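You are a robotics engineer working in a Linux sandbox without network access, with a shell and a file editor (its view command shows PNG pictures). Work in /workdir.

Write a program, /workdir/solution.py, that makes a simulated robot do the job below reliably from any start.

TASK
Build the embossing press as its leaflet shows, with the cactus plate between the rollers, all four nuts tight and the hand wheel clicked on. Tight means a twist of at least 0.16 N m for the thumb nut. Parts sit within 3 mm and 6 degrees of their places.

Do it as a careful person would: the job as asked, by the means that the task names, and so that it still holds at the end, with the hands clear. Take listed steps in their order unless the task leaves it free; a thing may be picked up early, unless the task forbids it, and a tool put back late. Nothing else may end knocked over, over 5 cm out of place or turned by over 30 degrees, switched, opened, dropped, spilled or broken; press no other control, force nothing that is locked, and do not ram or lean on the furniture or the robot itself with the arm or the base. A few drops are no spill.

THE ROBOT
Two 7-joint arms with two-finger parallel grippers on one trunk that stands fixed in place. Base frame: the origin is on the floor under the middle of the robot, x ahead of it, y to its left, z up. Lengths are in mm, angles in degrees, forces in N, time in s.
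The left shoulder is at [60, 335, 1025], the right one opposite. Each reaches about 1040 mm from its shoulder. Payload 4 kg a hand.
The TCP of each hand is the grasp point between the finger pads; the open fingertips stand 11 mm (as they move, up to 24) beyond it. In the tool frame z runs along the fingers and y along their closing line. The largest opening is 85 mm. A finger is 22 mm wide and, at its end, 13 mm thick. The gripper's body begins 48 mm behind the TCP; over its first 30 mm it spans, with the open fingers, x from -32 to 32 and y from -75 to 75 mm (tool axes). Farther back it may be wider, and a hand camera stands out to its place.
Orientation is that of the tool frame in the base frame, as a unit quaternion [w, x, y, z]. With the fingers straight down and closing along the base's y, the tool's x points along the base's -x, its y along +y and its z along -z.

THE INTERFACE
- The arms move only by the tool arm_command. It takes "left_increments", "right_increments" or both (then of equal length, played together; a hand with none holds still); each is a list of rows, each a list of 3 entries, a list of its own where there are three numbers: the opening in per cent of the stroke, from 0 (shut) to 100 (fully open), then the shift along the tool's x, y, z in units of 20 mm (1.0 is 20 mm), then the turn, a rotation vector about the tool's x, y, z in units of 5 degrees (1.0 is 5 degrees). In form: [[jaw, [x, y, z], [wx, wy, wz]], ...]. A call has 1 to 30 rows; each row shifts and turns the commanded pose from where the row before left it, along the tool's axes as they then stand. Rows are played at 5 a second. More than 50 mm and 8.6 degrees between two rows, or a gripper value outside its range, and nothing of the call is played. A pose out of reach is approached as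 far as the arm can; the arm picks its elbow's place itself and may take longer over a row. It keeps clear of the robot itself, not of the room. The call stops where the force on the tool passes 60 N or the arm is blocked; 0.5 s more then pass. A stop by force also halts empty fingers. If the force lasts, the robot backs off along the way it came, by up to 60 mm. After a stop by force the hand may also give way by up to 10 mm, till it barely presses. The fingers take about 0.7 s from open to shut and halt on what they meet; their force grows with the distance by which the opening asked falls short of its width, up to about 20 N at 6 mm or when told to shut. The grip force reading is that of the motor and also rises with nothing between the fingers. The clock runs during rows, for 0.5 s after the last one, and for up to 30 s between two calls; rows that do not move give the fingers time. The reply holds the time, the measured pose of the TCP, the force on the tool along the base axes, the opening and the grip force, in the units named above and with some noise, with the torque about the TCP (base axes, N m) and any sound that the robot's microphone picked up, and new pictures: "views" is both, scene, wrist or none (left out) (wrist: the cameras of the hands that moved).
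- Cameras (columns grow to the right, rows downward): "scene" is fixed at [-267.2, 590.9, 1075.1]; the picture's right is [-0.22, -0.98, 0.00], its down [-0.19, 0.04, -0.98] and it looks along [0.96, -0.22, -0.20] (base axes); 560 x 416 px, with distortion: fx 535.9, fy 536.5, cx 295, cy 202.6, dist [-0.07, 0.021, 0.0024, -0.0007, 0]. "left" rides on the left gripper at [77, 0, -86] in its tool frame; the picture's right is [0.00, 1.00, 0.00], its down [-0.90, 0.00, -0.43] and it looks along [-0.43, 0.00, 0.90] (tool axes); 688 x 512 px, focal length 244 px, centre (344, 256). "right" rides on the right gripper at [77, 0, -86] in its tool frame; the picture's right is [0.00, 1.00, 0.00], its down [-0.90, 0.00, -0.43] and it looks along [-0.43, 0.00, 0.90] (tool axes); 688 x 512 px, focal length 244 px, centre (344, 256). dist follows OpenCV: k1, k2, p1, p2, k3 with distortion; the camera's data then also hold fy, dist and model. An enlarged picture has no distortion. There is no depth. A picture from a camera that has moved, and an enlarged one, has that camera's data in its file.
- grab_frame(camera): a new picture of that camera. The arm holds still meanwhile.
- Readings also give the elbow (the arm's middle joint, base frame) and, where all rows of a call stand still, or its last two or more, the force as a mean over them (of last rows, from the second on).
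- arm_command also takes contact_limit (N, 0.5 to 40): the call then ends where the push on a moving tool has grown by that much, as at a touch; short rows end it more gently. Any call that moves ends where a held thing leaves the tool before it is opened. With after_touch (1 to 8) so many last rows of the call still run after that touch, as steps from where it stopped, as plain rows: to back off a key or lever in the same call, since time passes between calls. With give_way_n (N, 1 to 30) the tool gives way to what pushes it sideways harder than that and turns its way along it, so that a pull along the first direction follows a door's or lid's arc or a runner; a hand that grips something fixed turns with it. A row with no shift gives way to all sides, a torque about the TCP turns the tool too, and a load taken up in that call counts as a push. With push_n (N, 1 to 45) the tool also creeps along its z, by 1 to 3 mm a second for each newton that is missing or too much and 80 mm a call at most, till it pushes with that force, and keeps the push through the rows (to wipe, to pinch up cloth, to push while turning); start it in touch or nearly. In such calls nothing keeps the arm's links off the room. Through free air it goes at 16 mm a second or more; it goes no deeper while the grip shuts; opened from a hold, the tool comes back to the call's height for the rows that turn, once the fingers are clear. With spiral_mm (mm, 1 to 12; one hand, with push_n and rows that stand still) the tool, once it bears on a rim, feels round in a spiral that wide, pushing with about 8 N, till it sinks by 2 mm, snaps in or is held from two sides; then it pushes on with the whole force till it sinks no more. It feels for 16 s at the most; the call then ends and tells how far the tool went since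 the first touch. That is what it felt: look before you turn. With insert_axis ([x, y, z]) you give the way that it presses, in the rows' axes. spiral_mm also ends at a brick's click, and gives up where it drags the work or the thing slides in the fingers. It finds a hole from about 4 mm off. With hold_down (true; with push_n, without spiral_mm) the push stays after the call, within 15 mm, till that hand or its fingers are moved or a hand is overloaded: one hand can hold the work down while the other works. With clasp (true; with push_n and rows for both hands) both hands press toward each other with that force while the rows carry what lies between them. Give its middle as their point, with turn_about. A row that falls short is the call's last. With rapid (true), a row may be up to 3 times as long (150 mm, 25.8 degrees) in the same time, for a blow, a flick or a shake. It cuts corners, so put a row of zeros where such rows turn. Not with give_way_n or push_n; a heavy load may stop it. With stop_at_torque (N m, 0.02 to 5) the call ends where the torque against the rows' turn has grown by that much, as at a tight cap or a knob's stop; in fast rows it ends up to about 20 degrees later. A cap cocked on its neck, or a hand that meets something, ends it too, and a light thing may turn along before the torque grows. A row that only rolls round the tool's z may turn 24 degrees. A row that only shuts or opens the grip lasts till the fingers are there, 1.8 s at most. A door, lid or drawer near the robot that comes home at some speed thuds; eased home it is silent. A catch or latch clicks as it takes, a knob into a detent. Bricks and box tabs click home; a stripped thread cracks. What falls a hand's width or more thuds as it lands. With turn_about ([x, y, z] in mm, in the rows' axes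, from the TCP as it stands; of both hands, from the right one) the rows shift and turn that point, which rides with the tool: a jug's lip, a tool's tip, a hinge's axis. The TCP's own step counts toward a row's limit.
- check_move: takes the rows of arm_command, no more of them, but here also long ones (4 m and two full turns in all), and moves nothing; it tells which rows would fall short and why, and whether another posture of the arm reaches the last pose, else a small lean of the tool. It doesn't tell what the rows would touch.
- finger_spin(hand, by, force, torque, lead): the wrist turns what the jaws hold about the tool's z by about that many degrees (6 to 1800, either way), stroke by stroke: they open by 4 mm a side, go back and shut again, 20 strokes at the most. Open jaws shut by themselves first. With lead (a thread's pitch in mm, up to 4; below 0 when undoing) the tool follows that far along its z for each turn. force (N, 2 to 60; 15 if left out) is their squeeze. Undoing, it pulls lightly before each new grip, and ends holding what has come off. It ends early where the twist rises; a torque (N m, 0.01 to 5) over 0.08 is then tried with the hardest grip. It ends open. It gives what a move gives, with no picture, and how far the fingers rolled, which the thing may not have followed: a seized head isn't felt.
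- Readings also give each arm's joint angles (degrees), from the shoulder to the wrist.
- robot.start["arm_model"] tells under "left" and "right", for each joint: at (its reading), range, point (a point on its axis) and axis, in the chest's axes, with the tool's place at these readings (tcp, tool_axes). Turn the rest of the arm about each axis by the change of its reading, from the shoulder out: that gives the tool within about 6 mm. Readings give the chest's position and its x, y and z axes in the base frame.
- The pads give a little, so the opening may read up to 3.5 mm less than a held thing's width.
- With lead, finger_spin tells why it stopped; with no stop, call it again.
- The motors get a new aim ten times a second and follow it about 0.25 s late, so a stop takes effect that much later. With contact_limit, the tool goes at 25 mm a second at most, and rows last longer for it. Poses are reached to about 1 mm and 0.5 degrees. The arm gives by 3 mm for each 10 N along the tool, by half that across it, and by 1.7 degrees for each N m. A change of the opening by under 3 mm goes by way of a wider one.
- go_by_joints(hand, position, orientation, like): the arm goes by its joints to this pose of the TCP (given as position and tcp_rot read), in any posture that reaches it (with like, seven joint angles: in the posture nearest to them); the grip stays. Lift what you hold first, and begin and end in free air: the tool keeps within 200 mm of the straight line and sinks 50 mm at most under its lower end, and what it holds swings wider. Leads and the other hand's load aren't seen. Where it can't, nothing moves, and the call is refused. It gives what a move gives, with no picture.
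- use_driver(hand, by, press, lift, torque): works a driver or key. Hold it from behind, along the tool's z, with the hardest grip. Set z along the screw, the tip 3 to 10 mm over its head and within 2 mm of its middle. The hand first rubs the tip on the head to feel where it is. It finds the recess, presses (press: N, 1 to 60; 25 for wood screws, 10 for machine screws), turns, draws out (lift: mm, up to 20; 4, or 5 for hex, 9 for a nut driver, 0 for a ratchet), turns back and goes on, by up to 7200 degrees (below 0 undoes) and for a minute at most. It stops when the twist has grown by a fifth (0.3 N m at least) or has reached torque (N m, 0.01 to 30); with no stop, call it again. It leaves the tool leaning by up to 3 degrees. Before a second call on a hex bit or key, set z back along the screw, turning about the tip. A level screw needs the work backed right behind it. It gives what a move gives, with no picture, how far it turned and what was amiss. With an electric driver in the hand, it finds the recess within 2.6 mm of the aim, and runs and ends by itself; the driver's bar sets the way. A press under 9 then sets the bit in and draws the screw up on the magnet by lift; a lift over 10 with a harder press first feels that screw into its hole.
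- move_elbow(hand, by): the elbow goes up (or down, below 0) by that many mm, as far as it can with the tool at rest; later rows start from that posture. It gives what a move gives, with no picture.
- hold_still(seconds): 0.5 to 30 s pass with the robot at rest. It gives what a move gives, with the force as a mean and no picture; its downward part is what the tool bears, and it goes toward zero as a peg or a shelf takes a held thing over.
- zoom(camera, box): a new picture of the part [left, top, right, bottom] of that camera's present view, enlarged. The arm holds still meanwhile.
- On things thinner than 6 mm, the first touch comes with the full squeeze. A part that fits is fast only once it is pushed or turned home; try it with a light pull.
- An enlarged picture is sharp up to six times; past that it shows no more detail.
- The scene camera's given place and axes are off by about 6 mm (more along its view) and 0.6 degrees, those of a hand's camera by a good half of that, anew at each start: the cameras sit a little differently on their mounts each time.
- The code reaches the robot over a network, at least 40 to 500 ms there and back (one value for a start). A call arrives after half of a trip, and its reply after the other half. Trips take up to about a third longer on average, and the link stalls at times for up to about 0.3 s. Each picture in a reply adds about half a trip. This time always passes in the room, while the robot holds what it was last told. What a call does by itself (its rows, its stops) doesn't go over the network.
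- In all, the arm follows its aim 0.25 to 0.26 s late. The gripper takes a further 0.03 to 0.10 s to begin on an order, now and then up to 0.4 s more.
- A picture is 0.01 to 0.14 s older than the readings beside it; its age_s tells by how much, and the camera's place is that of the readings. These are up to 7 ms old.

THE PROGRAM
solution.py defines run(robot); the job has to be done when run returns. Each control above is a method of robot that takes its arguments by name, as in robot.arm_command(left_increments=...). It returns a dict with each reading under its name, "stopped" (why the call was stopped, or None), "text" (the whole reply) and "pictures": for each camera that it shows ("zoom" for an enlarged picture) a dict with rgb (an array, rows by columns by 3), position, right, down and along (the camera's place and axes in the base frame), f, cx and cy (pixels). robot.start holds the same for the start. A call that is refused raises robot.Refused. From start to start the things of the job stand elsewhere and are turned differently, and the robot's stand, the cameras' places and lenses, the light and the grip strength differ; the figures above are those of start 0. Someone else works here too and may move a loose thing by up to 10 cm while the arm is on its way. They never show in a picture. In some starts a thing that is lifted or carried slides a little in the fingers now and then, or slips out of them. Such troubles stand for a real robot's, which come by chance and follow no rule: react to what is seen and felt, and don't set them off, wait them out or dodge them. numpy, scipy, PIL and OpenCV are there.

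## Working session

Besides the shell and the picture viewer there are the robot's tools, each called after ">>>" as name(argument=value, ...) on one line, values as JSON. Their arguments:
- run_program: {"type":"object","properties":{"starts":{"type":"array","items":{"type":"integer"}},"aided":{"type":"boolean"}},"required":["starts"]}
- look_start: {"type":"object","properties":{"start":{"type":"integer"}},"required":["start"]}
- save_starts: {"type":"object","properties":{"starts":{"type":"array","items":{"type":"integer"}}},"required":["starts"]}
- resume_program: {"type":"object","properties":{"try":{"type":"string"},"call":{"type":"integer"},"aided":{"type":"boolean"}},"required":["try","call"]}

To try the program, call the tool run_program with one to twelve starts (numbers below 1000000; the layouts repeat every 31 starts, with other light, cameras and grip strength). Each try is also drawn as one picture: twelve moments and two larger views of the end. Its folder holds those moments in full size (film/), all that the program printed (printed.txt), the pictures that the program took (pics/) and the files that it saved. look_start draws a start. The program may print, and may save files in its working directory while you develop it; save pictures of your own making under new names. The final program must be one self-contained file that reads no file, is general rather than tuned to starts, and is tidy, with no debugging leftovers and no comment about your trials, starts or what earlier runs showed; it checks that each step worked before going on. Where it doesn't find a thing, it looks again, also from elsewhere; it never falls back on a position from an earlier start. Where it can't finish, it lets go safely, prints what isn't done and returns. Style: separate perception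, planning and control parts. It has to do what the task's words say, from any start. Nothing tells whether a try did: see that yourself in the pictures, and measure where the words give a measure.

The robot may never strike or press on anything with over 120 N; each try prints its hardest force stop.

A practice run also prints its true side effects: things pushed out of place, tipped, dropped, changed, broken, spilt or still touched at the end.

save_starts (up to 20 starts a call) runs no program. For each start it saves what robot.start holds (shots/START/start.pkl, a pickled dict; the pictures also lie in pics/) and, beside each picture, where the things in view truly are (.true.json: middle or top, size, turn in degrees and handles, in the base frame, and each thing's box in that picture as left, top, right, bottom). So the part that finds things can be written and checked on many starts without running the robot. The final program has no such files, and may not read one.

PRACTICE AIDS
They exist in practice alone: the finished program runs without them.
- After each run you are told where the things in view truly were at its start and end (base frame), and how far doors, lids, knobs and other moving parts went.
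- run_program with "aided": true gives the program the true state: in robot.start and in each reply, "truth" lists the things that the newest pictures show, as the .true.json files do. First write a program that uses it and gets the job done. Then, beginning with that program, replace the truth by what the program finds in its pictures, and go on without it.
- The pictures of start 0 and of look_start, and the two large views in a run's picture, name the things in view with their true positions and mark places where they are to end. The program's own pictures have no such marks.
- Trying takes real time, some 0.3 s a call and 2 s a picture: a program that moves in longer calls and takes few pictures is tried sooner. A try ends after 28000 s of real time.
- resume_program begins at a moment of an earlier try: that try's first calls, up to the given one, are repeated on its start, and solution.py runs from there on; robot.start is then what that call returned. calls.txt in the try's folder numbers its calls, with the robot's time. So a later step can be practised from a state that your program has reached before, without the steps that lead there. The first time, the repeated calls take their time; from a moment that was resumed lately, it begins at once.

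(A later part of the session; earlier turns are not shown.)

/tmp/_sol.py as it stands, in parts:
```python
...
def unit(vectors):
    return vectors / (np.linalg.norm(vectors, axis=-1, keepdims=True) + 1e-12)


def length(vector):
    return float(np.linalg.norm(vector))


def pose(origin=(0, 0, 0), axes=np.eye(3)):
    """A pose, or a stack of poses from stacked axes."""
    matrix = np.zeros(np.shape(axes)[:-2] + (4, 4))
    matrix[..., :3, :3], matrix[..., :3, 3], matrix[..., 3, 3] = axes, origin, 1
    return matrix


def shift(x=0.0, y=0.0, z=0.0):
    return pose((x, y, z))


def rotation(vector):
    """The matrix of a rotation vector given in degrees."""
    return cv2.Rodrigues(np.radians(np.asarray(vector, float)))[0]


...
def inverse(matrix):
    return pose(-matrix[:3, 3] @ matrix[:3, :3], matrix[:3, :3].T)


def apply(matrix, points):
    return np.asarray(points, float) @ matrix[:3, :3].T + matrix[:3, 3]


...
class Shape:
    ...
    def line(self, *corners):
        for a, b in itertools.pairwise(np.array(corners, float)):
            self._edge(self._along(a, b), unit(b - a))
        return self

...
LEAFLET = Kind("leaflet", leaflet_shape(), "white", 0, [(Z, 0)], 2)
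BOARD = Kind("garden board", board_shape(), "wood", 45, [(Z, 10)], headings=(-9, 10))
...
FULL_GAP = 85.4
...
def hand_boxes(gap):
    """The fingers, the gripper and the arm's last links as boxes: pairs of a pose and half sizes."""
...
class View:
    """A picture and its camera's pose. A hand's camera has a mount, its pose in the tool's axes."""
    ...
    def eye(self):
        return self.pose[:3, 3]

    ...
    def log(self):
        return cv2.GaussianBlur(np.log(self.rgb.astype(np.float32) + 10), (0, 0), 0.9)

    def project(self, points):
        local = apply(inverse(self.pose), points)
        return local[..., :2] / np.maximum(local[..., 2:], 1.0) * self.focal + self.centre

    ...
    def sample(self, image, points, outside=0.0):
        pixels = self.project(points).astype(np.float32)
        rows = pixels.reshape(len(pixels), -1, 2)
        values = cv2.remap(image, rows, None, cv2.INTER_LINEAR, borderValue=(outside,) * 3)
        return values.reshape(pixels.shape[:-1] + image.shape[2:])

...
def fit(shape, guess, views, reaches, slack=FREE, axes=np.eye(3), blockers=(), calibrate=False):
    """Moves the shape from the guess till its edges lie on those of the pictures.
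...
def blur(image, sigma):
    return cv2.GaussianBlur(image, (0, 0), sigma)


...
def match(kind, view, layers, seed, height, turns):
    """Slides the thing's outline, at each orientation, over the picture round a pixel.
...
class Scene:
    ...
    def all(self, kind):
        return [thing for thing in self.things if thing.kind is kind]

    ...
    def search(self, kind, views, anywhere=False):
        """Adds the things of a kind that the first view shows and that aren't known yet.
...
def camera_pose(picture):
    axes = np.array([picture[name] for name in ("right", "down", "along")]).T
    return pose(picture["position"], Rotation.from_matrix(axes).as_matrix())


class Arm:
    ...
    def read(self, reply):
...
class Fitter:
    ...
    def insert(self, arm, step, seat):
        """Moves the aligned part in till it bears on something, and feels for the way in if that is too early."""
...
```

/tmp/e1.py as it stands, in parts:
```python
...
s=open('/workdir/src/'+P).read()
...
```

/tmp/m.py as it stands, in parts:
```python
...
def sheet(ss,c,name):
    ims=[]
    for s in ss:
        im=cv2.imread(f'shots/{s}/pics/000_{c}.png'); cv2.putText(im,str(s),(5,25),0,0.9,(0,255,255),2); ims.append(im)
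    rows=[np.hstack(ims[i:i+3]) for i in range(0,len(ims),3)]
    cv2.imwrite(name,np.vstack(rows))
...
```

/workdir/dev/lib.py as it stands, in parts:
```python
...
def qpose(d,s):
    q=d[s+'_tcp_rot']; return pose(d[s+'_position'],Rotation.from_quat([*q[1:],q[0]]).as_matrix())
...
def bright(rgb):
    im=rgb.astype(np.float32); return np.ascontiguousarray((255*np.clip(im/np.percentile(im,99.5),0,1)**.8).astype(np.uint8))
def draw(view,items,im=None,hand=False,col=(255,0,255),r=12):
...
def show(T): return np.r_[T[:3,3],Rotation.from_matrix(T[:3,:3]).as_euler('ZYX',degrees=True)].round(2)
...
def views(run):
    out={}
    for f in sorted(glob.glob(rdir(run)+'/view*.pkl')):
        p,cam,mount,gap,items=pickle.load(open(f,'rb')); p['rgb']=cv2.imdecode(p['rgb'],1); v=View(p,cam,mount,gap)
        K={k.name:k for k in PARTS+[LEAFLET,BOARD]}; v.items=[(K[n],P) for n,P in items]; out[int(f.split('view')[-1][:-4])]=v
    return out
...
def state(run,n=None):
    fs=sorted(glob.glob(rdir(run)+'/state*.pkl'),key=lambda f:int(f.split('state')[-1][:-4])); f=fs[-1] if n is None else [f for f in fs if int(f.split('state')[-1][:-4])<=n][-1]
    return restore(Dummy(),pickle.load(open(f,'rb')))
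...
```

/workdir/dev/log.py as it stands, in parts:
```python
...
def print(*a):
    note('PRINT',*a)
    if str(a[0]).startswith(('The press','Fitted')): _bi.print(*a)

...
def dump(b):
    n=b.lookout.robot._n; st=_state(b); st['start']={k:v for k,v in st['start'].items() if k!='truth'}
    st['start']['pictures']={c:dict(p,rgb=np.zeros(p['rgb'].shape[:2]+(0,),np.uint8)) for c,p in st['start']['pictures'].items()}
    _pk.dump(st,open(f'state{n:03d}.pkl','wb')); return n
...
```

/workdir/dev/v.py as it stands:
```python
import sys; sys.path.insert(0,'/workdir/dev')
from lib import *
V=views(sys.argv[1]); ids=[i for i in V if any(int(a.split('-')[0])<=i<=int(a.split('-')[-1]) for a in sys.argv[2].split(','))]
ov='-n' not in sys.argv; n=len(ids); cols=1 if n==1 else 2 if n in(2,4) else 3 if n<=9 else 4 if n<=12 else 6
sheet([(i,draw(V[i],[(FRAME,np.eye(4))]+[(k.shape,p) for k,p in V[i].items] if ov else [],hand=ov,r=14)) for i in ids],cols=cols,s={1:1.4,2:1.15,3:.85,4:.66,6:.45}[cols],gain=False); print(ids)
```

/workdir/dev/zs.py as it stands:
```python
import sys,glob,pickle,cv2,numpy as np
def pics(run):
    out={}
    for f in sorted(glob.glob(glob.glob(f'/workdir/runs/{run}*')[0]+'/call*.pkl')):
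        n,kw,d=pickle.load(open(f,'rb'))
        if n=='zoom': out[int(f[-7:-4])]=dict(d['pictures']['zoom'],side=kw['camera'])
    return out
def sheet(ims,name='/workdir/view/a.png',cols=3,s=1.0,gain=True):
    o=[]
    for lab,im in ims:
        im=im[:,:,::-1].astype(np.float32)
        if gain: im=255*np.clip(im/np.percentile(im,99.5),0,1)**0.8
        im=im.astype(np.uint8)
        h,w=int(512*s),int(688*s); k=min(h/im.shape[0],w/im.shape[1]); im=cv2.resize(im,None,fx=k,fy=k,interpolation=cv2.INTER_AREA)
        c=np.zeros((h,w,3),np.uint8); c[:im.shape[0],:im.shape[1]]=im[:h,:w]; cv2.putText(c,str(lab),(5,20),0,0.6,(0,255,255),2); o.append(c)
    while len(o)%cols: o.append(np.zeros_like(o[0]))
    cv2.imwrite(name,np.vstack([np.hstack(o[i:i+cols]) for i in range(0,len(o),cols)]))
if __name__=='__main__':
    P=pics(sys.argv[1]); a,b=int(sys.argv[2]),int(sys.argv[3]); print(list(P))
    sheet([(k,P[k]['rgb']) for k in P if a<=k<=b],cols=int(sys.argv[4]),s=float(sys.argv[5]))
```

```bash
cd /workdir && export OMP_NUM_THREADS=1 OPENBLAS_NUM_THREADS=1 && grep -n 'leaflet' runs/023_start122/log.txt | head; ls runs/023_start122/view0[012]*.pkl | tr '\n' ' ' | sed 's/runs.023_start122.//g'; python3 dev/v.py 023_start122 12-21
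```

```text
34:   leaflet [19.8 161.4 0.0 -0.9 0.1 -0.0] 1.654462805665131 0.5393230249766714
35:   leaflet [-637.8 160.5 -0.0 -0.2 0.0 -0.0] 1.1596890404714761 0.8868099951474512
154:  leaflet [-637.8 160.5 -0.0 -0.2 0.0 -0.0] 1.00 
view003.pkl view005.pkl view007.pkl view009.pkl view011.pkl view013.pkl view015.pkl view017.pkl view019.pkl view021.pkl view023.pkl view025.pkl view027.pkl [13, 15, 17, 19, 21]
```

View /workdir/view/a.png

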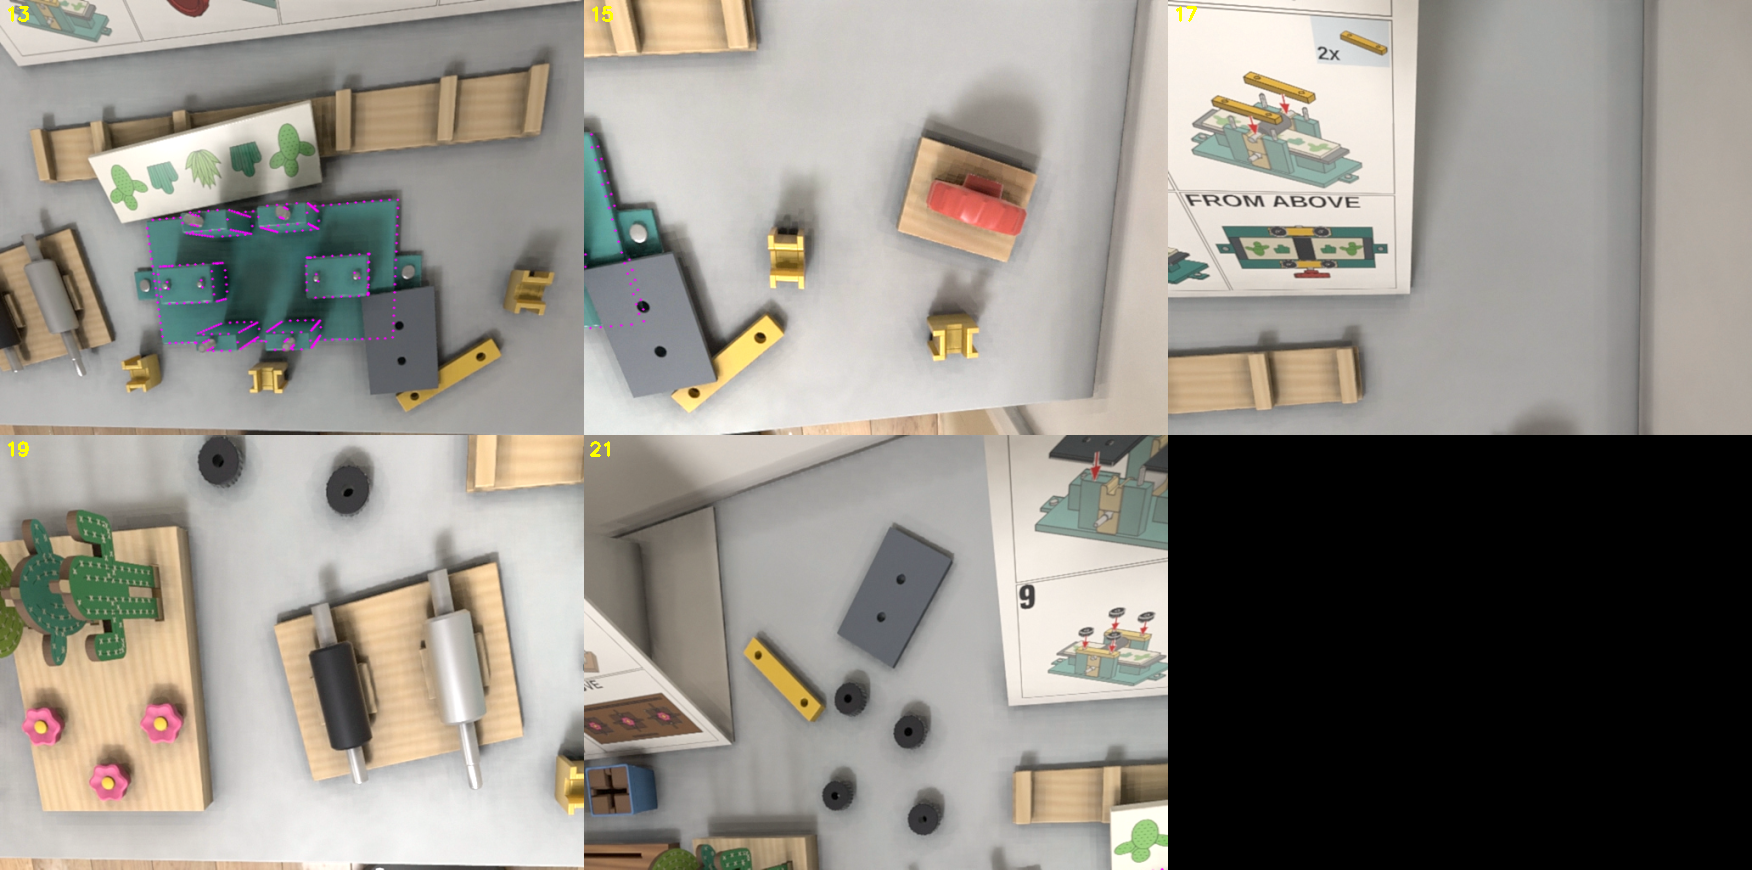

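```bash
cd /workdir && grep -h '   leaflet' runs/02[123]_*/log.txt | awk '{printf "%s %s %.2f %.2f | ", $2,$3,$(NF-1),$NF} END{print ""}' | fold -w 230; grep -h '^  garden board' runs/02[123]_*/log.txt | awk '{printf "%s %s %s %s| ", $3,$4,$6,$NF}' | fold -w 230; grep -n "def find_in_hand" -A32 src/20_view.py
```

```text
[0.4 161.7 2.77 0.94 | [-637.8 163.8 1.16 0.89 | [1.9 163.3 1.67 0.89 | [-635.4 164.5 0.78 0.76 | [0.8 161.3 2.74 0.94 | [-635.0 159.0 1.04 0.83 | [-1.1 160.3 2.41 0.91 | [-637.6 155.9 1.03 0.85 | [3.4 164.4 2.09 0.90 | [-636.3 15
9.6 1.04 0.86 | [71.5 159.6 2.02 0.91 | [-635.7 161.0 0.70 0.80 | [11.2 165.9 2.44 0.87 | [-638.7 163.2 1.17 0.86 | [14.2 160.5 2.76 0.95 | [-637.4 161.5 1.21 0.89 | [2.2 166.7 1.79 0.87 | [-635.3 160.9 1.04 0.85 | [1.8 163.8 1.91
 0.88 | [-646.8 159.0 1.04 0.84 | [0.6 162.9 2.01 0.89 | [-636.6 161.9 0.89 0.82 | [33.5 160.7 2.45 0.87 | [-638.4 158.7 1.03 0.85 | [-2.2 163.1 2.55 0.94 | [-642.1 160.9 1.16 0.88 | [2.0 162.1 1.96 0.88 | [-635.0 161.1 1.04 0.85 
| [8.6 162.6 2.00 0.88 | [-637.4 159.1 1.04 0.85 | [0.5 162.7 2.00 0.88 | [-639.6 167.8 0.89 0.77 | [2.6 160.0 2.17 0.88 | [-633.5 158.7 1.03 0.85 | [2.0 163.5 1.75 0.85 | [-637.3 160.9 1.03 0.85 | [3.8 163.8 2.12 0.88 | [-636.0 1
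59.8 1.04 0.86 | [-0.3 164.3 2.54 0.92 | [-639.3 165.1 1.17 0.86 | [9.5 158.9 1.98 0.90 | [-634.9 159.1 1.04 0.85 | [3.2 164.1 2.28 0.89 | [-637.3 160.3 1.05 0.86 | [0.2 162.0 1.84 0.92 | [-637.2 162.0 1.23 0.89 | [0.1 162.0 2.29 
0.93 | [-637.3 159.2 1.02 0.85 | [-4.6 166.0 1.83 0.84 | [-637.3 161.2 0.69 0.78 | [70.5 163.0 2.14 0.82 | [-633.9 163.0 1.04 0.85 | [-8.5 160.0 2.43 0.87 | [-636.7 159.3 1.03 0.86 | [-14.1 162.5 2.37 0.92 | [-638.8 156.5 1.02 0.8
1 | [42.1 162.8 2.64 0.93 | [-649.5 158.3 1.27 0.88 | [-0.9 162.2 2.11 0.90 | [-638.7 158.8 1.04 0.85 | [-18.6 162.1 2.57 0.94 | [-636.5 164.2 1.20 0.88 | [19.8 161.4 1.65 0.54 | [-637.8 160.5 1.16 0.89 | [-0.2 162.3 2.79 0.94 | [
-638.3 161.9 1.19 0.88 | [11.4 164.9 2.73 0.95 | [-637.5 164.6 1.18 0.89 | [11.5 160.1 2.78 0.95 | [-638.2 158.9 1.23 0.88 | [1.3 164.5 1.88 0.88 | [-637.3 157.5 1.04 0.85 | 
[-410.6 -5.7 -0.0 0.68| [-409.7 -2.3 -0.1 0.69| [-410.2 -10.7 0.1 0.60| [-409.8 -6.1 -0.1 0.68| [-406.9 -5.7 -0.0 0.70| [-409.5 -4.5 -0.2 0.65| [-409.2 -5.8 -0.0 0.66| [-408.5 -7.6 0.0 0.83| [-409.2 -8.3 0.1 0.65| [-411.0 -5.8 -0.
1 0.69| [-409.3 -10.1 0.2 0.53| [-409.0 -7.3 -0.1 0.67| [-409.0 -7.0 -0.1 0.70| [-409.6 -8.4 -0.1 0.73| [-409.5 -5.2 0.1 0.68| [-407.5 -8.2 0.1 0.66| [-409.9 -7.5 0.0 0.78| [-408.4 -8.4 0.3 0.65| [-408.7 -5.4 0.2 0.66| [-410.2 -6.
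6 -0.2 0.67| [-409.8 -7.2 0.3 0.64| [-409.1 -5.6 0.3 0.67| [-408.3 -7.6 0.3 0.59| [-406.0 -4.2 0.6 0.70| [-407.9 -5.4 -0.1 0.66| [-409.0 -9.2 0.2 0.67| [-410.8 -10.9 -0.0 0.67| [-408.8 -8.5 -0.2 0.66| [-409.6 -6.5 -0.2 0.80| [-408
.1 -2.5 -0.2 0.66| [-409.2 -8.1 -0.1 0.66| [-408.1 -5.3 0.0 0.65| [-409.1 -4.2 -0.0 0.67| [-410.1 -7.0 -0.0 0.68| [-408.4 -10.2 0.1 0.83| 246:def find_in_hand(shape, tool, hold, view, slack, blockers):
247-    """Fits a held thing near its hold, its pose in the tool's axes, or else where it may have slid or swung to."""
248-    guess, closing = tool @ hold, tool[:3, 1]
249-    axes = pointing(unit(closing * closing[2] - Z), tool[:3, 0])
250-    best = fit(shape, guess, [view], (2.5, 1.5, 1), slack, tool[:3, :3], blockers)
251-    sunk = np.clip((best.place - guess)[:3, 3] @ axes[:, 2], 0, 2.4)
252-    if best.support > 0.8 and sunk < 1.2:
253-        return best
254-    pads = tool @ shift(z=fingertip(view.gap) - 8)
255-    slid = [fit(shape, pads @ turn(Y, a) @ inverse(pads) @ guess, [view], (12, 6, 3, 1.5, 1), SLID, axes, blockers)
256-            for a in (0, -7, 7, -15, 15, -25, 25)]
257-    slid = max(slid, key=lambda found: found.support * min(found.count, best.count))
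258-    note("   slid", show(inverse(guess) @ slid.place), slid.support, slid.count, "firm", best.support, best.count)
259-    return slid if slid.support * min(slid.count, best.count) > (best.support + 0.12 - 0.05 * sunk) * best.count else best
```

```bash
cd /workdir && export OMP_NUM_THREADS=1 OPENBLAS_NUM_THREADS=1 && cat > /tmp/t1.py <<'E'
import sys; sys.path.insert(0,'/workdir/dev')
from lib import *
import lib
lib.note=lambda *a:print(*a)
V=views('023_start122'); vs=[V[i] for i in (13,15,17,19,21)]
P=pose((19.8,161.4,0),rotation(-0.9*Z))
for reaches,slack in (((5,3),(5,3,.1,.1,.1,1)),((10,5,3),(8,6,.1,.1,.1,3))):
    r=fit(LEAFLET.shape,pose((19.8,161.4,0)),vs,reaches,slack); print(show(r.place),r.support,r.count)
sheet([(i,draw(V[i],[(LEAFLET.shape,P)],r=30)) for i in (13,17,21)],cols=3,s=.8,gain=False)
E
python3 /tmp/t1.py
```

```text
[ 19.86 161.42   0.02  -0.91   0.08   0.  ] 0.5411388470729779 75
[ 19.48 160.1   -0.    -2.2    0.06  -0.  ] 0.8636499570994752 80
```

View /workdir/view/a.png

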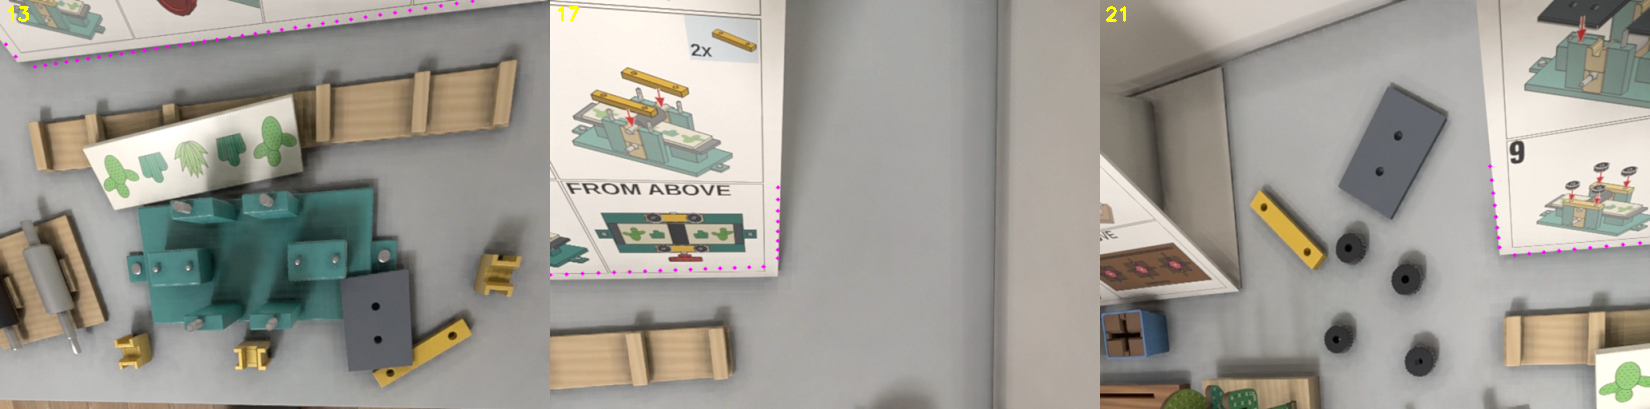

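```bash
cd /workdir && export OMP_NUM_THREADS=1 OPENBLAS_NUM_THREADS=1 && cat > /tmp/t2.py <<'E'
import sys; sys.path.insert(0,'/workdir/dev')
from lib import *
g=np.stack(np.meshgrid(np.arange(-70,71,2.),np.arange(-10,111,2.),np.arange(12,141,2.),indexing='ij'),-1); P=g.reshape(-1,3)
seen=np.zeros(len(P)); free=np.zeros(len(P)); n=0; shots=[]
for d in sorted(glob.glob('/workdir/runs/023_*')):
    b=state(os.path.basename(d)); B=b.scene.all(BOARD)[0].place
    for f in sorted(glob.glob(d+'/view*.pkl')):
        p,cam,mount,gap,items=pickle.load(open(f,'rb'))
        if not items and int(f[-7:-4])<12: continue
        c=apply(inverse(cam)@B,np.array([[0,50,70.]]))[0]
        if c[2]<50: continue
        u=c[:2]/c[2]*p['f']+(p['cx'],p['cy'])
        if not(-100<u[0]<788 and -100<u[1]<612): continue
        p['rgb']=cv2.imdecode(p['rgb'],1); v=View(p,cam,mount,gap)
        L=np.log(blur(v.rgb.astype(np.float32),1)+4); r=L[...,0]-L[...,1]; bl=L[...,2]-L[...,1]
        notplant=((r>-0.06)&(L[...,1]>np.percentile(L[...,1],60)-0.55)&(bl>-.6)).astype(np.float32)
        W=apply(B,P); ok=v.sample(v.clear,W)>.9
        seen+=ok; free+=ok*(v.sample(notplant,W)>.5); n+=1; shots.append((ok.mean(),length(v.eye[:2]-B[:2,3]),v,B))
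occ=((free<=0.22*seen)&(seen>5)).reshape(g.shape[:3]); print(n)
pickle.dump((g,occ),open('/tmp/hull.pkl','wb'))
for k in range(0,occ.shape[2],4):
    m=occ[:,:,k:k+4].any(2); z=g[0,0,k,2]
    if m.sum(): print(z,z+6,'x',g[:,0,0,0][m.any(1)][[0,-1]],'y',g[0,:,0,1][m.any(0)][[0,-1]])
shots=sorted([s for s in shots if s[0]>.8],key=lambda s:-s[1])
sheet([(i,draw(s[2],[])) for i,s in enumerate(shots[:12:4])]+[(a,np.repeat(cv2.resize((occ.any(a).T[::-1]*255).astype(np.uint8),(688,512),interpolation=0)[...,None],3,2)) for a in (0,1,2)],cols=3,s=.6,gain=False)
E
python3 /tmp/t2.py
```

```text
Traceback (most recent call last):
  File "/tmp/t2.py", line 17, in <module>
    W=apply(B,P); ok=v.sample(v.clear,W)>.9
                     ~~~~~~~~^^^^^^^^^^^
  File "/tmp/_sol.py", line 542, in sample
    values = cv2.remap(image, rows, None, cv2.INTER_LINEAR, borderValue=(outside,) * 3)
cv2.error: OpenCV(4.12.0) /io/opencv/modules/imgproc/src/imgwarp.cpp:1713: error: (-215:Assertion failed) dst.cols < SHRT_MAX && dst.rows < SHRT_MAX && src.cols < SHRT_MAX && src.rows < SHRT_MAX in function 'remap'
```

View /workdir/view/a.png

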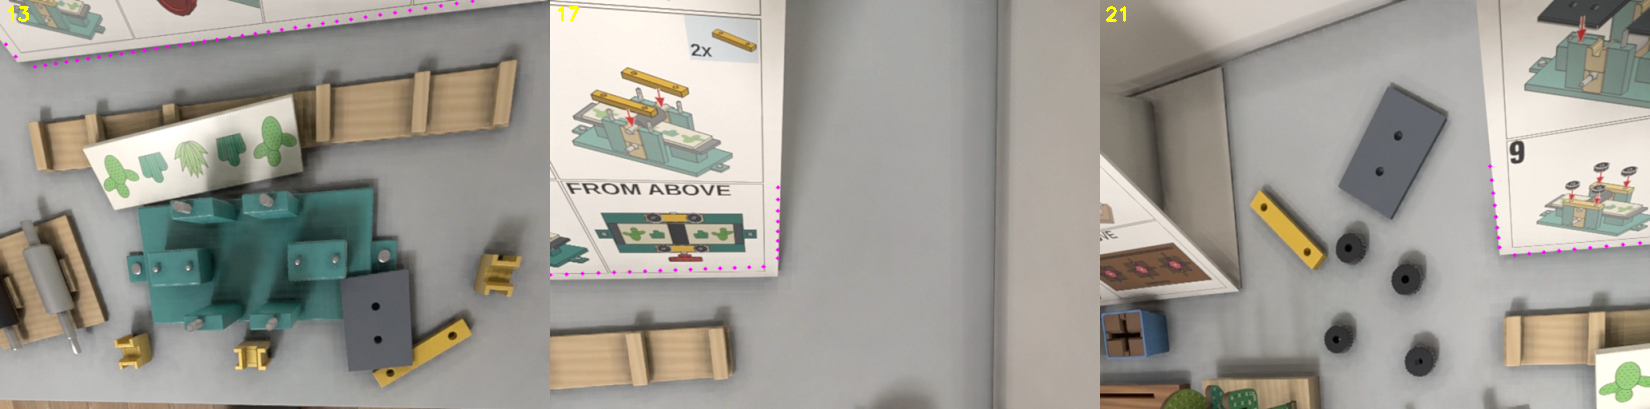

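```bash
cd /workdir && export OMP_NUM_THREADS=1 OPENBLAS_NUM_THREADS=1 && sed -i 's/W=apply(B,P); ok=v.sample(v.clear,W)>.9/W=apply(B,P).reshape(g.shape[0],-1,3); ok=v.sample(v.clear,W).ravel()>.9/; s/v.sample(notplant,W)>/v.sample(notplant,W).ravel()>/' /tmp/t2.py && python3 /tmp/t2.py
```

```text
86
12.0 18.0 x [-70.  50.] y [-10.  96.]
20.0 26.0 x [-70.  50.] y [-10.  96.]
28.0 34.0 x [-70.  52.] y [-10.  96.]
36.0 42.0 x [-70.  52.] y [24. 96.]
44.0 50.0 x [-70.  52.] y [22. 98.]
52.0 58.0 x [-70.  50.] y [18. 98.]
60.0 66.0 x [-70.  50.] y [ 18. 110.]
68.0 74.0 x [-70.  52.] y [ 18. 110.]
76.0 82.0 x [-70.  52.] y [18. 98.]
84.0 90.0 x [-70.  52.] y [20. 98.]
92.0 98.0 x [-70.  50.] y [ 20. 100.]
100.0 106.0 x [-70.  50.] y [ 26. 100.]
108.0 114.0 x [-68.  48.] y [38. 98.]
116.0 122.0 x [-58.  40.] y [36. 98.]
124.0 130.0 x [-46.  42.] y [38. 98.]
132.0 138.0 x [-34.  24.] y [34. 96.]
140.0 146.0 x [-32.  32.] y [34. 88.]
```

View /workdir/view/a.png

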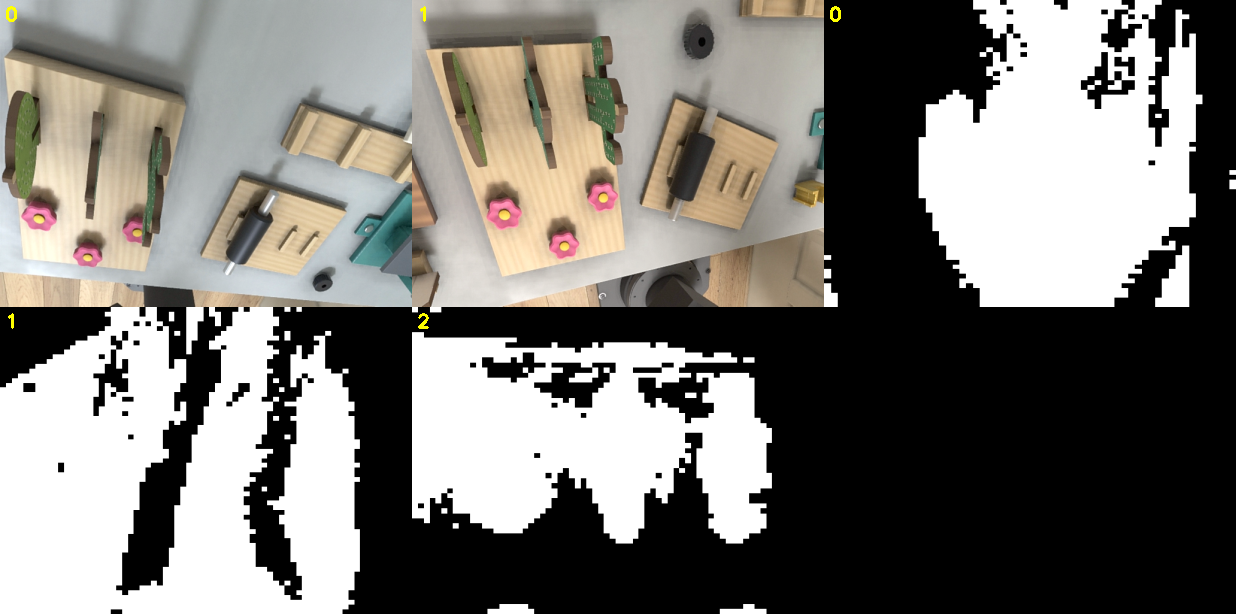

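```bash
cd /workdir && export OMP_NUM_THREADS=1 OPENBLAS_NUM_THREADS=1 && cat > /tmp/t3.py <<'E'
import sys; sys.path.insert(0,'/workdir/dev')
from lib import *
def plane(x): 
    y,z=np.meshgrid(np.arange(-10,110,.4),np.arange(130,0,-.4)); return np.stack([0*y+x,y,z],-1)
shots=[]
for d in sorted(glob.glob('/workdir/runs/02[23]_*')):
    try: b=state(os.path.basename(d)); B=b.scene.all(BOARD)[0].place
    except Exception: continue
    for f in sorted(glob.glob(d+'/view*.pkl')):
        p,cam,mount,gap,items=pickle.load(open(f,'rb'))
        if not items and int(f[-7:-4])<12: continue
        c=apply(inverse(cam)@B,np.array([[x,y,z] for x in(0,40.) for y in (15,85) for z in (20,110)]))
        if c[:,2].min()<50: continue
        u=c[:,:2]/c[:,2:]*p['f']+(p['cx'],p['cy'])
        if not((u>0).all() and (u<(688,512)).all()): continue
        e=apply(inverse(B),cam[:3,3])-(40,50,60); shots.append((unit(e)[0],p,cam,mount,gap,B,f))
shots.sort(key=lambda s:-s[0]); out=[]
for s in shots[:4]:
    p=s[1]; p['rgb']=cv2.imdecode(p['rgb'],1); v=View(p,*s[2:5]); print(s[0],s[6][14:],apply(inverse(s[5]),v.eye))
    im=np.ascontiguousarray(v.sample(bright(v.rgb),apply(s[5],plane(43).reshape(-1,3)).reshape(*plane(0).shape)).astype(np.uint8))
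    for y in range(0,101,20): cv2.line(im,(int((y+10)/.4),0),(int((y+10)/.4),999),(255,0,0),1)
    for z in range(10,131,20): cv2.line(im,(0,int((130-z)/.4)),(999,int((130-z)/.4)),(0,0,255),1)
    out.append(im)
cv2.imwrite('/workdir/view/a.png',np.hstack(out)[...,::-1])
E
python3 /tmp/t3.py
```

```text
0.9848418269447595 023_start123/view126.pkl [549.76 -39.08  48.76]
0.9838242610483904 023_start123/view140.pkl [556.12 -40.51  85.29]
0.9836237186245959 023_start123/view134.pkl [555.74 -40.87  85.94]
0.9827201465669305 023_start125/view316.pkl [440.67 106.13 110.44]
```

View /workdir/view/a.png

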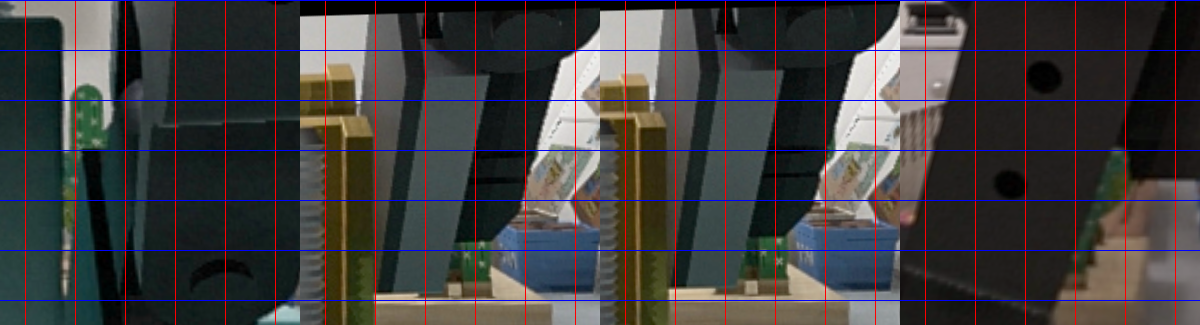

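```bash
cd /workdir && export OMP_NUM_THREADS=1 OPENBLAS_NUM_THREADS=1 && sed -i 's/e=apply(inverse(B),cam\[:3,3\])-(40,50,60); /e=apply(inverse(B),cam[:3,3])-(40,50,60)\n        if gap<80 or length(e)>420 or e[2]<40: continue\n        /' /tmp/t3.py && python3 /tmp/t3.py
```

```text
0.4377118049509723 022_start106/view019.pkl [192.16  -9.96 366.76]
0.0997476552390279 022_start105/view021.pkl [ 71.73  66.69 376.03]
0.08617778056139895 022_start108/view020.pkl [ 67.01  64.01 371.93]
0.08032867894944684 023_start120/view021.pkl [ 65.51  62.96 376.26]
```

View /workdir/view/a.png

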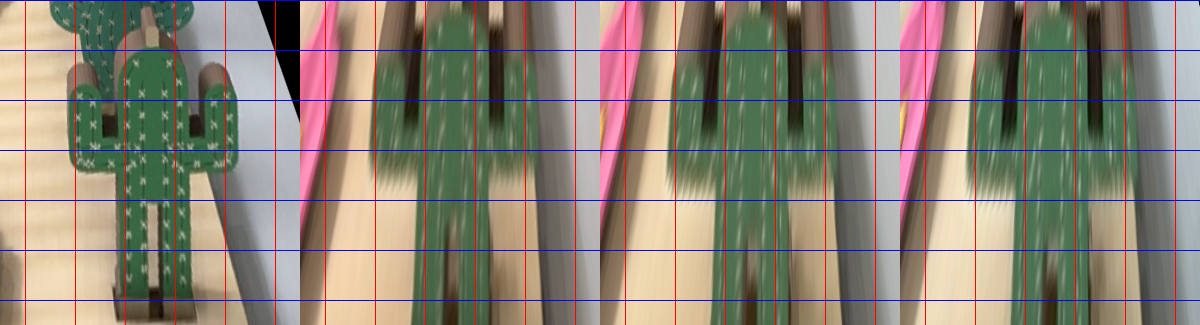

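```bash
cd /workdir && export OMP_NUM_THREADS=1 OPENBLAS_NUM_THREADS=1 && cat > /tmp/t4.py <<'E'
import sys; sys.path.insert(0,'/workdir/dev')
from lib import *
shots=[]
for s in range(31):
    try: st=pickle.load(open(f'/workdir/shots/{s}/start.pkl','rb'))
    except Exception: continue
    p=st['pictures']['scene']; v=View(p,camera_pose(p))
    for side in('left','right'):
        T=qpose(st,side); c=T@shift(z=-120); u=v.project(c[None,:3,3])[0]
        if 40<u[0]<520 and 50<u[1]<380: shots.append((abs(unit(c[:3,3]-v.eye)@T[:3,1]),length(c[:3,3]-v.eye),s,side,v,T))
shots.sort(key=lambda s:-s[0]); out=[]
for s in shots[:3]:
    v,T=s[4:]; print(s[:4])
    x,z=np.meshgrid(np.arange(-100,130,.6),np.arange(-280,30,.6))
    im=np.ascontiguousarray(v.sample(bright(v.rgb),apply(T,np.stack([x,0*x,z],-1).reshape(-1,3)).reshape(*x.shape,3)).astype(np.uint8))
    for P,h in hand_boxes(FULL_GAP)[10:]: 
        c=P[:3,3]; cv2.rectangle(im,(int((c[0]-h[0]+100)/.6),int((c[2]-h[2]+280)/.6)),(int((c[0]+h[0]+100)/.6),int((c[2]+h[2]+280)/.6)),(255,0,0),1)
    out.append(im)
cv2.imwrite('/workdir/view/a.png',np.hstack(out)[...,::-1])
E
python3 /tmp/t4.py
```

```text
(np.float64(0.9982184846025162), 1406.9064254597745, 13, 'right')
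(np.float64(0.9873489496762003), 823.5614913289717, 13, 'left')
(np.float64(0.9613631303742138), 900.2777849086359, 8, 'left')
```

View /workdir/view/a.png

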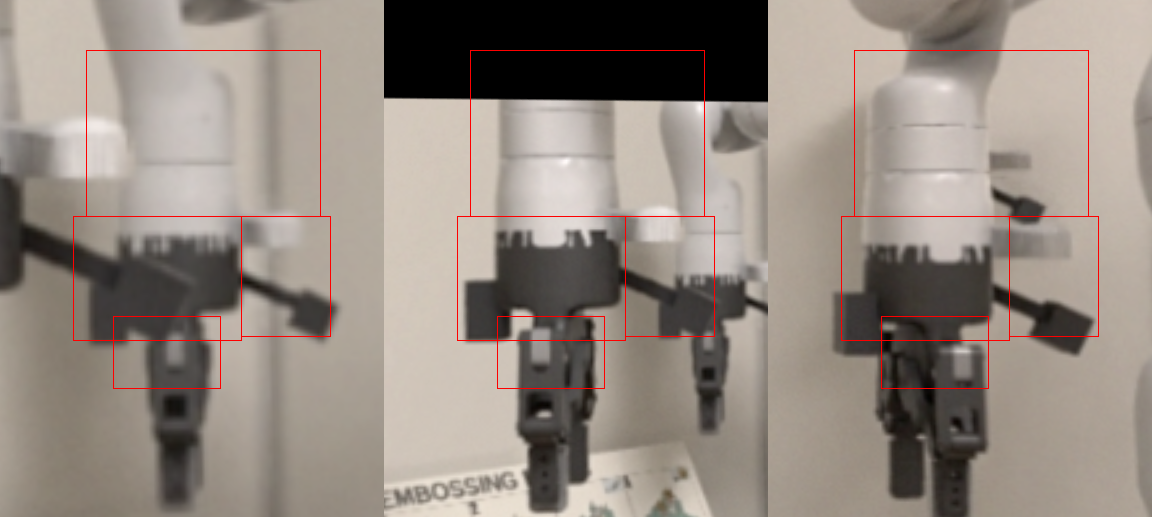

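```bash
cd /workdir && export OMP_NUM_THREADS=1 OPENBLAS_NUM_THREADS=1 && cat > /tmp/t5.py <<'E'
import sys; sys.path.insert(0,'/workdir/dev')
from lib import *
out=[]
b=state('022_start106'); B=b.scene.all(BOARD)[0].place; v=views('022_start106')[19]
for x in (3,-37):
    y,z=np.meshgrid(np.arange(-10,110,.4),np.arange(130,0,-.4)); P=np.stack([0*y+x,y,z],-1)
    im=np.ascontiguousarray(v.sample(bright(v.rgb),apply(B,P.reshape(-1,3)).reshape(P.shape)).astype(np.uint8))
    for y in range(0,101,20): cv2.line(im,(int((y+10)/.4),0),(int((y+10)/.4),999),(255,0,0),1)
    for z in range(10,131,20): cv2.line(im,(0,int((130-z)/.4)),(999,int((130-z)/.4)),(0,0,255),1)
    out.append(im)
shots=[]
for s in range(31):
    try: st=pickle.load(open(f'/workdir/shots/{s}/start.pkl','rb'))
    except Exception: continue
    p=st['pictures']['scene']; v=View(p,camera_pose(p))
    for side in('left','right'):
        T=qpose(st,side); c=T@shift(z=-100); u=v.project(c[None,:3,3])[0]
        if 40<u[0]<520 and 30<u[1]<380: shots.append((unit(c[:3,3]-v.eye)@T[:3,0],length(c[:3,3]-v.eye),s,side,v,T))
shots.sort(key=lambda s:-s[0])
for s,xx in ((shots[0],-56),(shots[1],-56),(shots[-1],85),(shots[-2],85)):
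    v,T=s[4:]; print(s[:4])
    y,z=np.meshgrid(np.arange(-80,80,.6),np.arange(-200,-5,.6))
    im=np.ascontiguousarray(v.sample((255*(v.rgb/255.)**.5).astype(np.uint8),apply(T,np.stack([0*y+xx,y,z],-1).reshape(-1,3)).reshape(*y.shape,3)).astype(np.uint8))
    for k in range(-60,61,20): cv2.line(im,(int((k+80)/.6),0),(int((k+80)/.6),20),(255,0,0),1)
    out.append(im)
cv2.imwrite('/workdir/view/a.png',np.hstack(out)[...,::-1])
E
python3 /tmp/t5.py
```

```text
(np.float64(0.2894639352316468), 1564.6163299671903, 8, 'right')
(np.float64(0.2730601762201469), 901.1548646043033, 8, 'left')
(np.float64(-0.9987283014584903), 898.9584083816114, 25, 'left')
(np.float64(-0.996769183625959), 780.0470336018369, 16, 'left')
```

View /workdir/view/a.png

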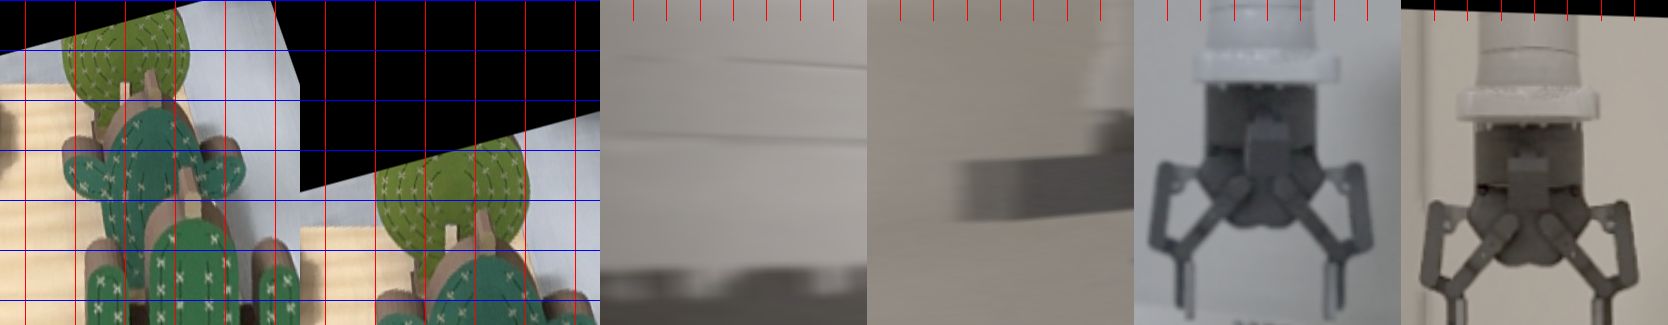

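```bash
cd /workdir && cat dev/grips.py dev/drops.py | head -50; python3 - <<'E'
import glob,re
for f in sorted(glob.glob('runs/023_*/log.txt')):
    L=open(f).read().split('\n')
    for i,l in enumerate(L):
        if l.startswith('PRINT') and ("didn't close" in l or "met something" in l):
            j=max(k for k in range(i) if L[k].startswith(('STAGING','TRANSFER'))); ins=[k for k in range(j) if L[k].startswith('inspected')][-1]
            r=lambda s:re.sub(r'(-?\d+)\.\d+',r'\1',s)
            gaps=[re.search(r'^#(\d+).*F(\[.*?\]).* gap ([\d.]+)',x).groups() for x in L[j:i] if re.match(r'#\d+ arm_command',x)]
            print(f[14:17],l[6:].split(':')[0],r(L[ins][10:-18]),L[ins].split()[-1][:4],'|',r(' '.join(L[j].split('[',1)[1].split(']')[:2])),r(L[j].split()[-2]),'|',[x.split()[-4][:4] for x in L[j:i] if x.startswith('hover')],gaps[0][0],[g[2] for g in gaps])
E
```

```text
import sys,re,glob,numpy as np
rows=[]
for d in sorted(sum([glob.glob(f'/workdir/runs/{a}_*') for a in sys.argv[2:]],[])):
    L=open(d+'/log.txt').read().split('\n'); cur=None
    for i,l in enumerate(L):
        if l.startswith('STEP'): step=l[5:]; cur=None
        if l.startswith(('TRANSFER','STAGING')):
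            name=step if l[0]=='T' else l[8:].split(' left')[0].split(' right')[0]
            g=[list(map(float,s.split())) for s in re.findall(r'\[(.*?)\]',l)]
            cur=dict(run=d.split('start')[1],name=name,g=g[0],hands=[],out='',fz=[],f0=[],gaps=[],k=l[0]); rows.append(cur)
        if cur:
            if l.startswith('in hand'): v=list(map(float,re.search(r'\[(.*?)\]',l)[1].split())); cur['hands'].append(v)
            if l.startswith('PRINT'): cur['out']=l.split(':')[-1]
            m=re.match(r'#\d+ go_by_joints.*F\[(.*?)\].* gap (\S+)',l)
            if m: cur['fz' if float(m[2])<82 else 'f0'].append(float(m[1].split(',')[2]))
            m=re.match(r'#\d+ (go_by_joints|arm_command).* gap (\S+)',l)
            if m: cur['gaps'].append(float(m[2]))
W={}
for r in rows:
    if not r['out']: W.setdefault(re.sub(r'(lower|upper|front|back|left|right|bearing|\d) ?','',re.sub(r' \d+$','',r['name'])).strip(),[]).extend(r['fz'])
    if re.search(sys.argv[1],r['name']): print(r['run'],r['k'],r['name'][:18],r['g'][:3],r['g'][4],[(round(np.linalg.norm(h[:3]),1),round(np.linalg.norm(h[3:]),1)) for h in r['hands']].__repr__().replace('np.float64',''),r['out'])
print({k:(round(np.mean(v),2),len(v)) for k,v in W.items() if v})
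import sys,re,glob
for d in sorted(glob.glob(f'/workdir/runs/{sys.argv[1]}_*')):
    L=open(d+'/log.txt').read().split('\n'); start=0
    for i,l in enumerate(L):
        if l.startswith('STEP'): step=l
        if l.startswith(('TRANSFER','STAGING')): start=i
        if l.startswith('PRINT') and re.search("left the hand|come up|stopped on its|didn't close|met something|sit in|go in|come down",l):
            print('==',d[-12:],step,'|',l[6:])
            for k in L[start:i]:
                if k.startswith('#'):
                    m=re.match(r'(#\d+ \w+) .*?t=(\S+).*?(\[\d.*?\]) F(\[.*?\]).* gap (\S+) j7 \S+ j6 \S+ ?(.*)',k)
                    if m and k in L[i-7:i]: print('  ',m[1],m[2],m[3],m[4],m[5],m[6][:60])
                elif k.startswith(('TRANSFER','STAGING','in hand')): print('  ',re.sub(r'-?\d+\.\d{3,}',lambda m:f'{float(m[0]):.2f}',k).replace('-0.0 ','0 ').replace('.0 ',' ').replace('.0]',']')[:170])
116 cactus plate [-53 110 14 -162 -5 10]  0.73 | 58 0 19 0 0 180  [-108 97 38 -162 -5 -169 68 | ['0.74'] 238 ['68.7', '68.7', '42.3', '68.4']
117 upper front block [245 219 16 -77 0 -0]  0.95 | -8 0 20 180 22 180  [247 211 36 -77 22 179 35 | ['0.95'] 196 ['27.9', '27.9']
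117 upper front block [246 219 15 -78 0 0]  0.89 | -7 0 27 180 15 180  [248 212 42 -78 15 -179 35 | ['0.95'] 209 ['28.1', '28.4']
117 front cap bar [345 -38 4 -92 0 0]  0.91 | -38 0 -25 180 -22 0  [324 -71 29 -121 22 -179 68 | ['0.93'] 411 ['68.4', '68.4', '4.0', '68.4']
118 right feed table [76 -77 9 -165 -0 -12] 0.90 | 0 0 -20 0 0 0  [78 -82 29 14 0 -167 70 | ['0.94'] 237 ['70.0', '70.0', '44.0', '69.9']
119 right feed table [334 138 3 -102 0 0] 0.93 | -16 0 -20 180 -7 0  [323 126 23 -132 7 -179 82 | ['0.94'] 144 ['82.0', '82.0', '44.3', '82.3']
119 left feed table [333 146 2 -111 0 0]  0.91 | -19 0 -21 180 -15 0  [321 131 23 -126 15 -180 82 | ['0.83'] 227 ['82.6', '82.6', '44.7', '82.0']
121 back cap bar [261 173 5 -24 -0 -0]  0.92 | 20 0 -26 0 0 0  [240 175 30 155 0 165 32 | ['0.94'] 283 ['31.4', '31.4', '5.5', '32.3']
121 front cap bar [261 173 5 -24 -0 -0]  0.92 | -28 0 -26 0 0 0  [233 178 30 -24 -0 -165 32 | ['0.63'] 341 ['32.5', '32.5', '4.6', '32.2']
121 front cap bar [269 189 4 -30 0 0]  0.89 | -20 0 -26 0 0 0  [248 194 30 -30 0 -164 32 | ['0.92'] 353 ['32.1', '32.1', '6.7', '32.2']
121 front cap bar [275 200 4 -32 0 -0]  0.84 | 0 0 -26 0 0 0  [272 194 30 -32 0 -165 32 | ['0.93'] 367 ['31.8', '31.8', '5.0', '32.0']
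121 front cap bar [281 210 4 -35 -0 0] 0.90 | -28 0 -26 0 0 0  [299 188 30 144 0 164 32 | ['0.93'] 385 ['32.1', '32.1', '6.2', '32.2']
121 front cap bar [284 215 5 -29 -0 0]  0.94 | -3 0 -26 0 7 0  [284 207 30 152 -7 164 32 | ['0.92'] 397 ['32.3', '32.3', '4.8', '32.0']
123 thumb nut 4 [-108 -1 12 -69 -37 -120]  0.84 | 0 -17 -14 -90 -60 0  [-115 -1 35 -0 -6 180 40 | ['0.73'] 733 ['39.2', '39.2', '14.4', '39.1']
125 right feed table [-275 151 16 -7 -0 0]  0.86 | -2 0 -16 180 -45 0  [-274 150 32 -22 45 -179 70 | ['0.87'] 225 ['70.7', '69.7', '58.7', '70.4']
```

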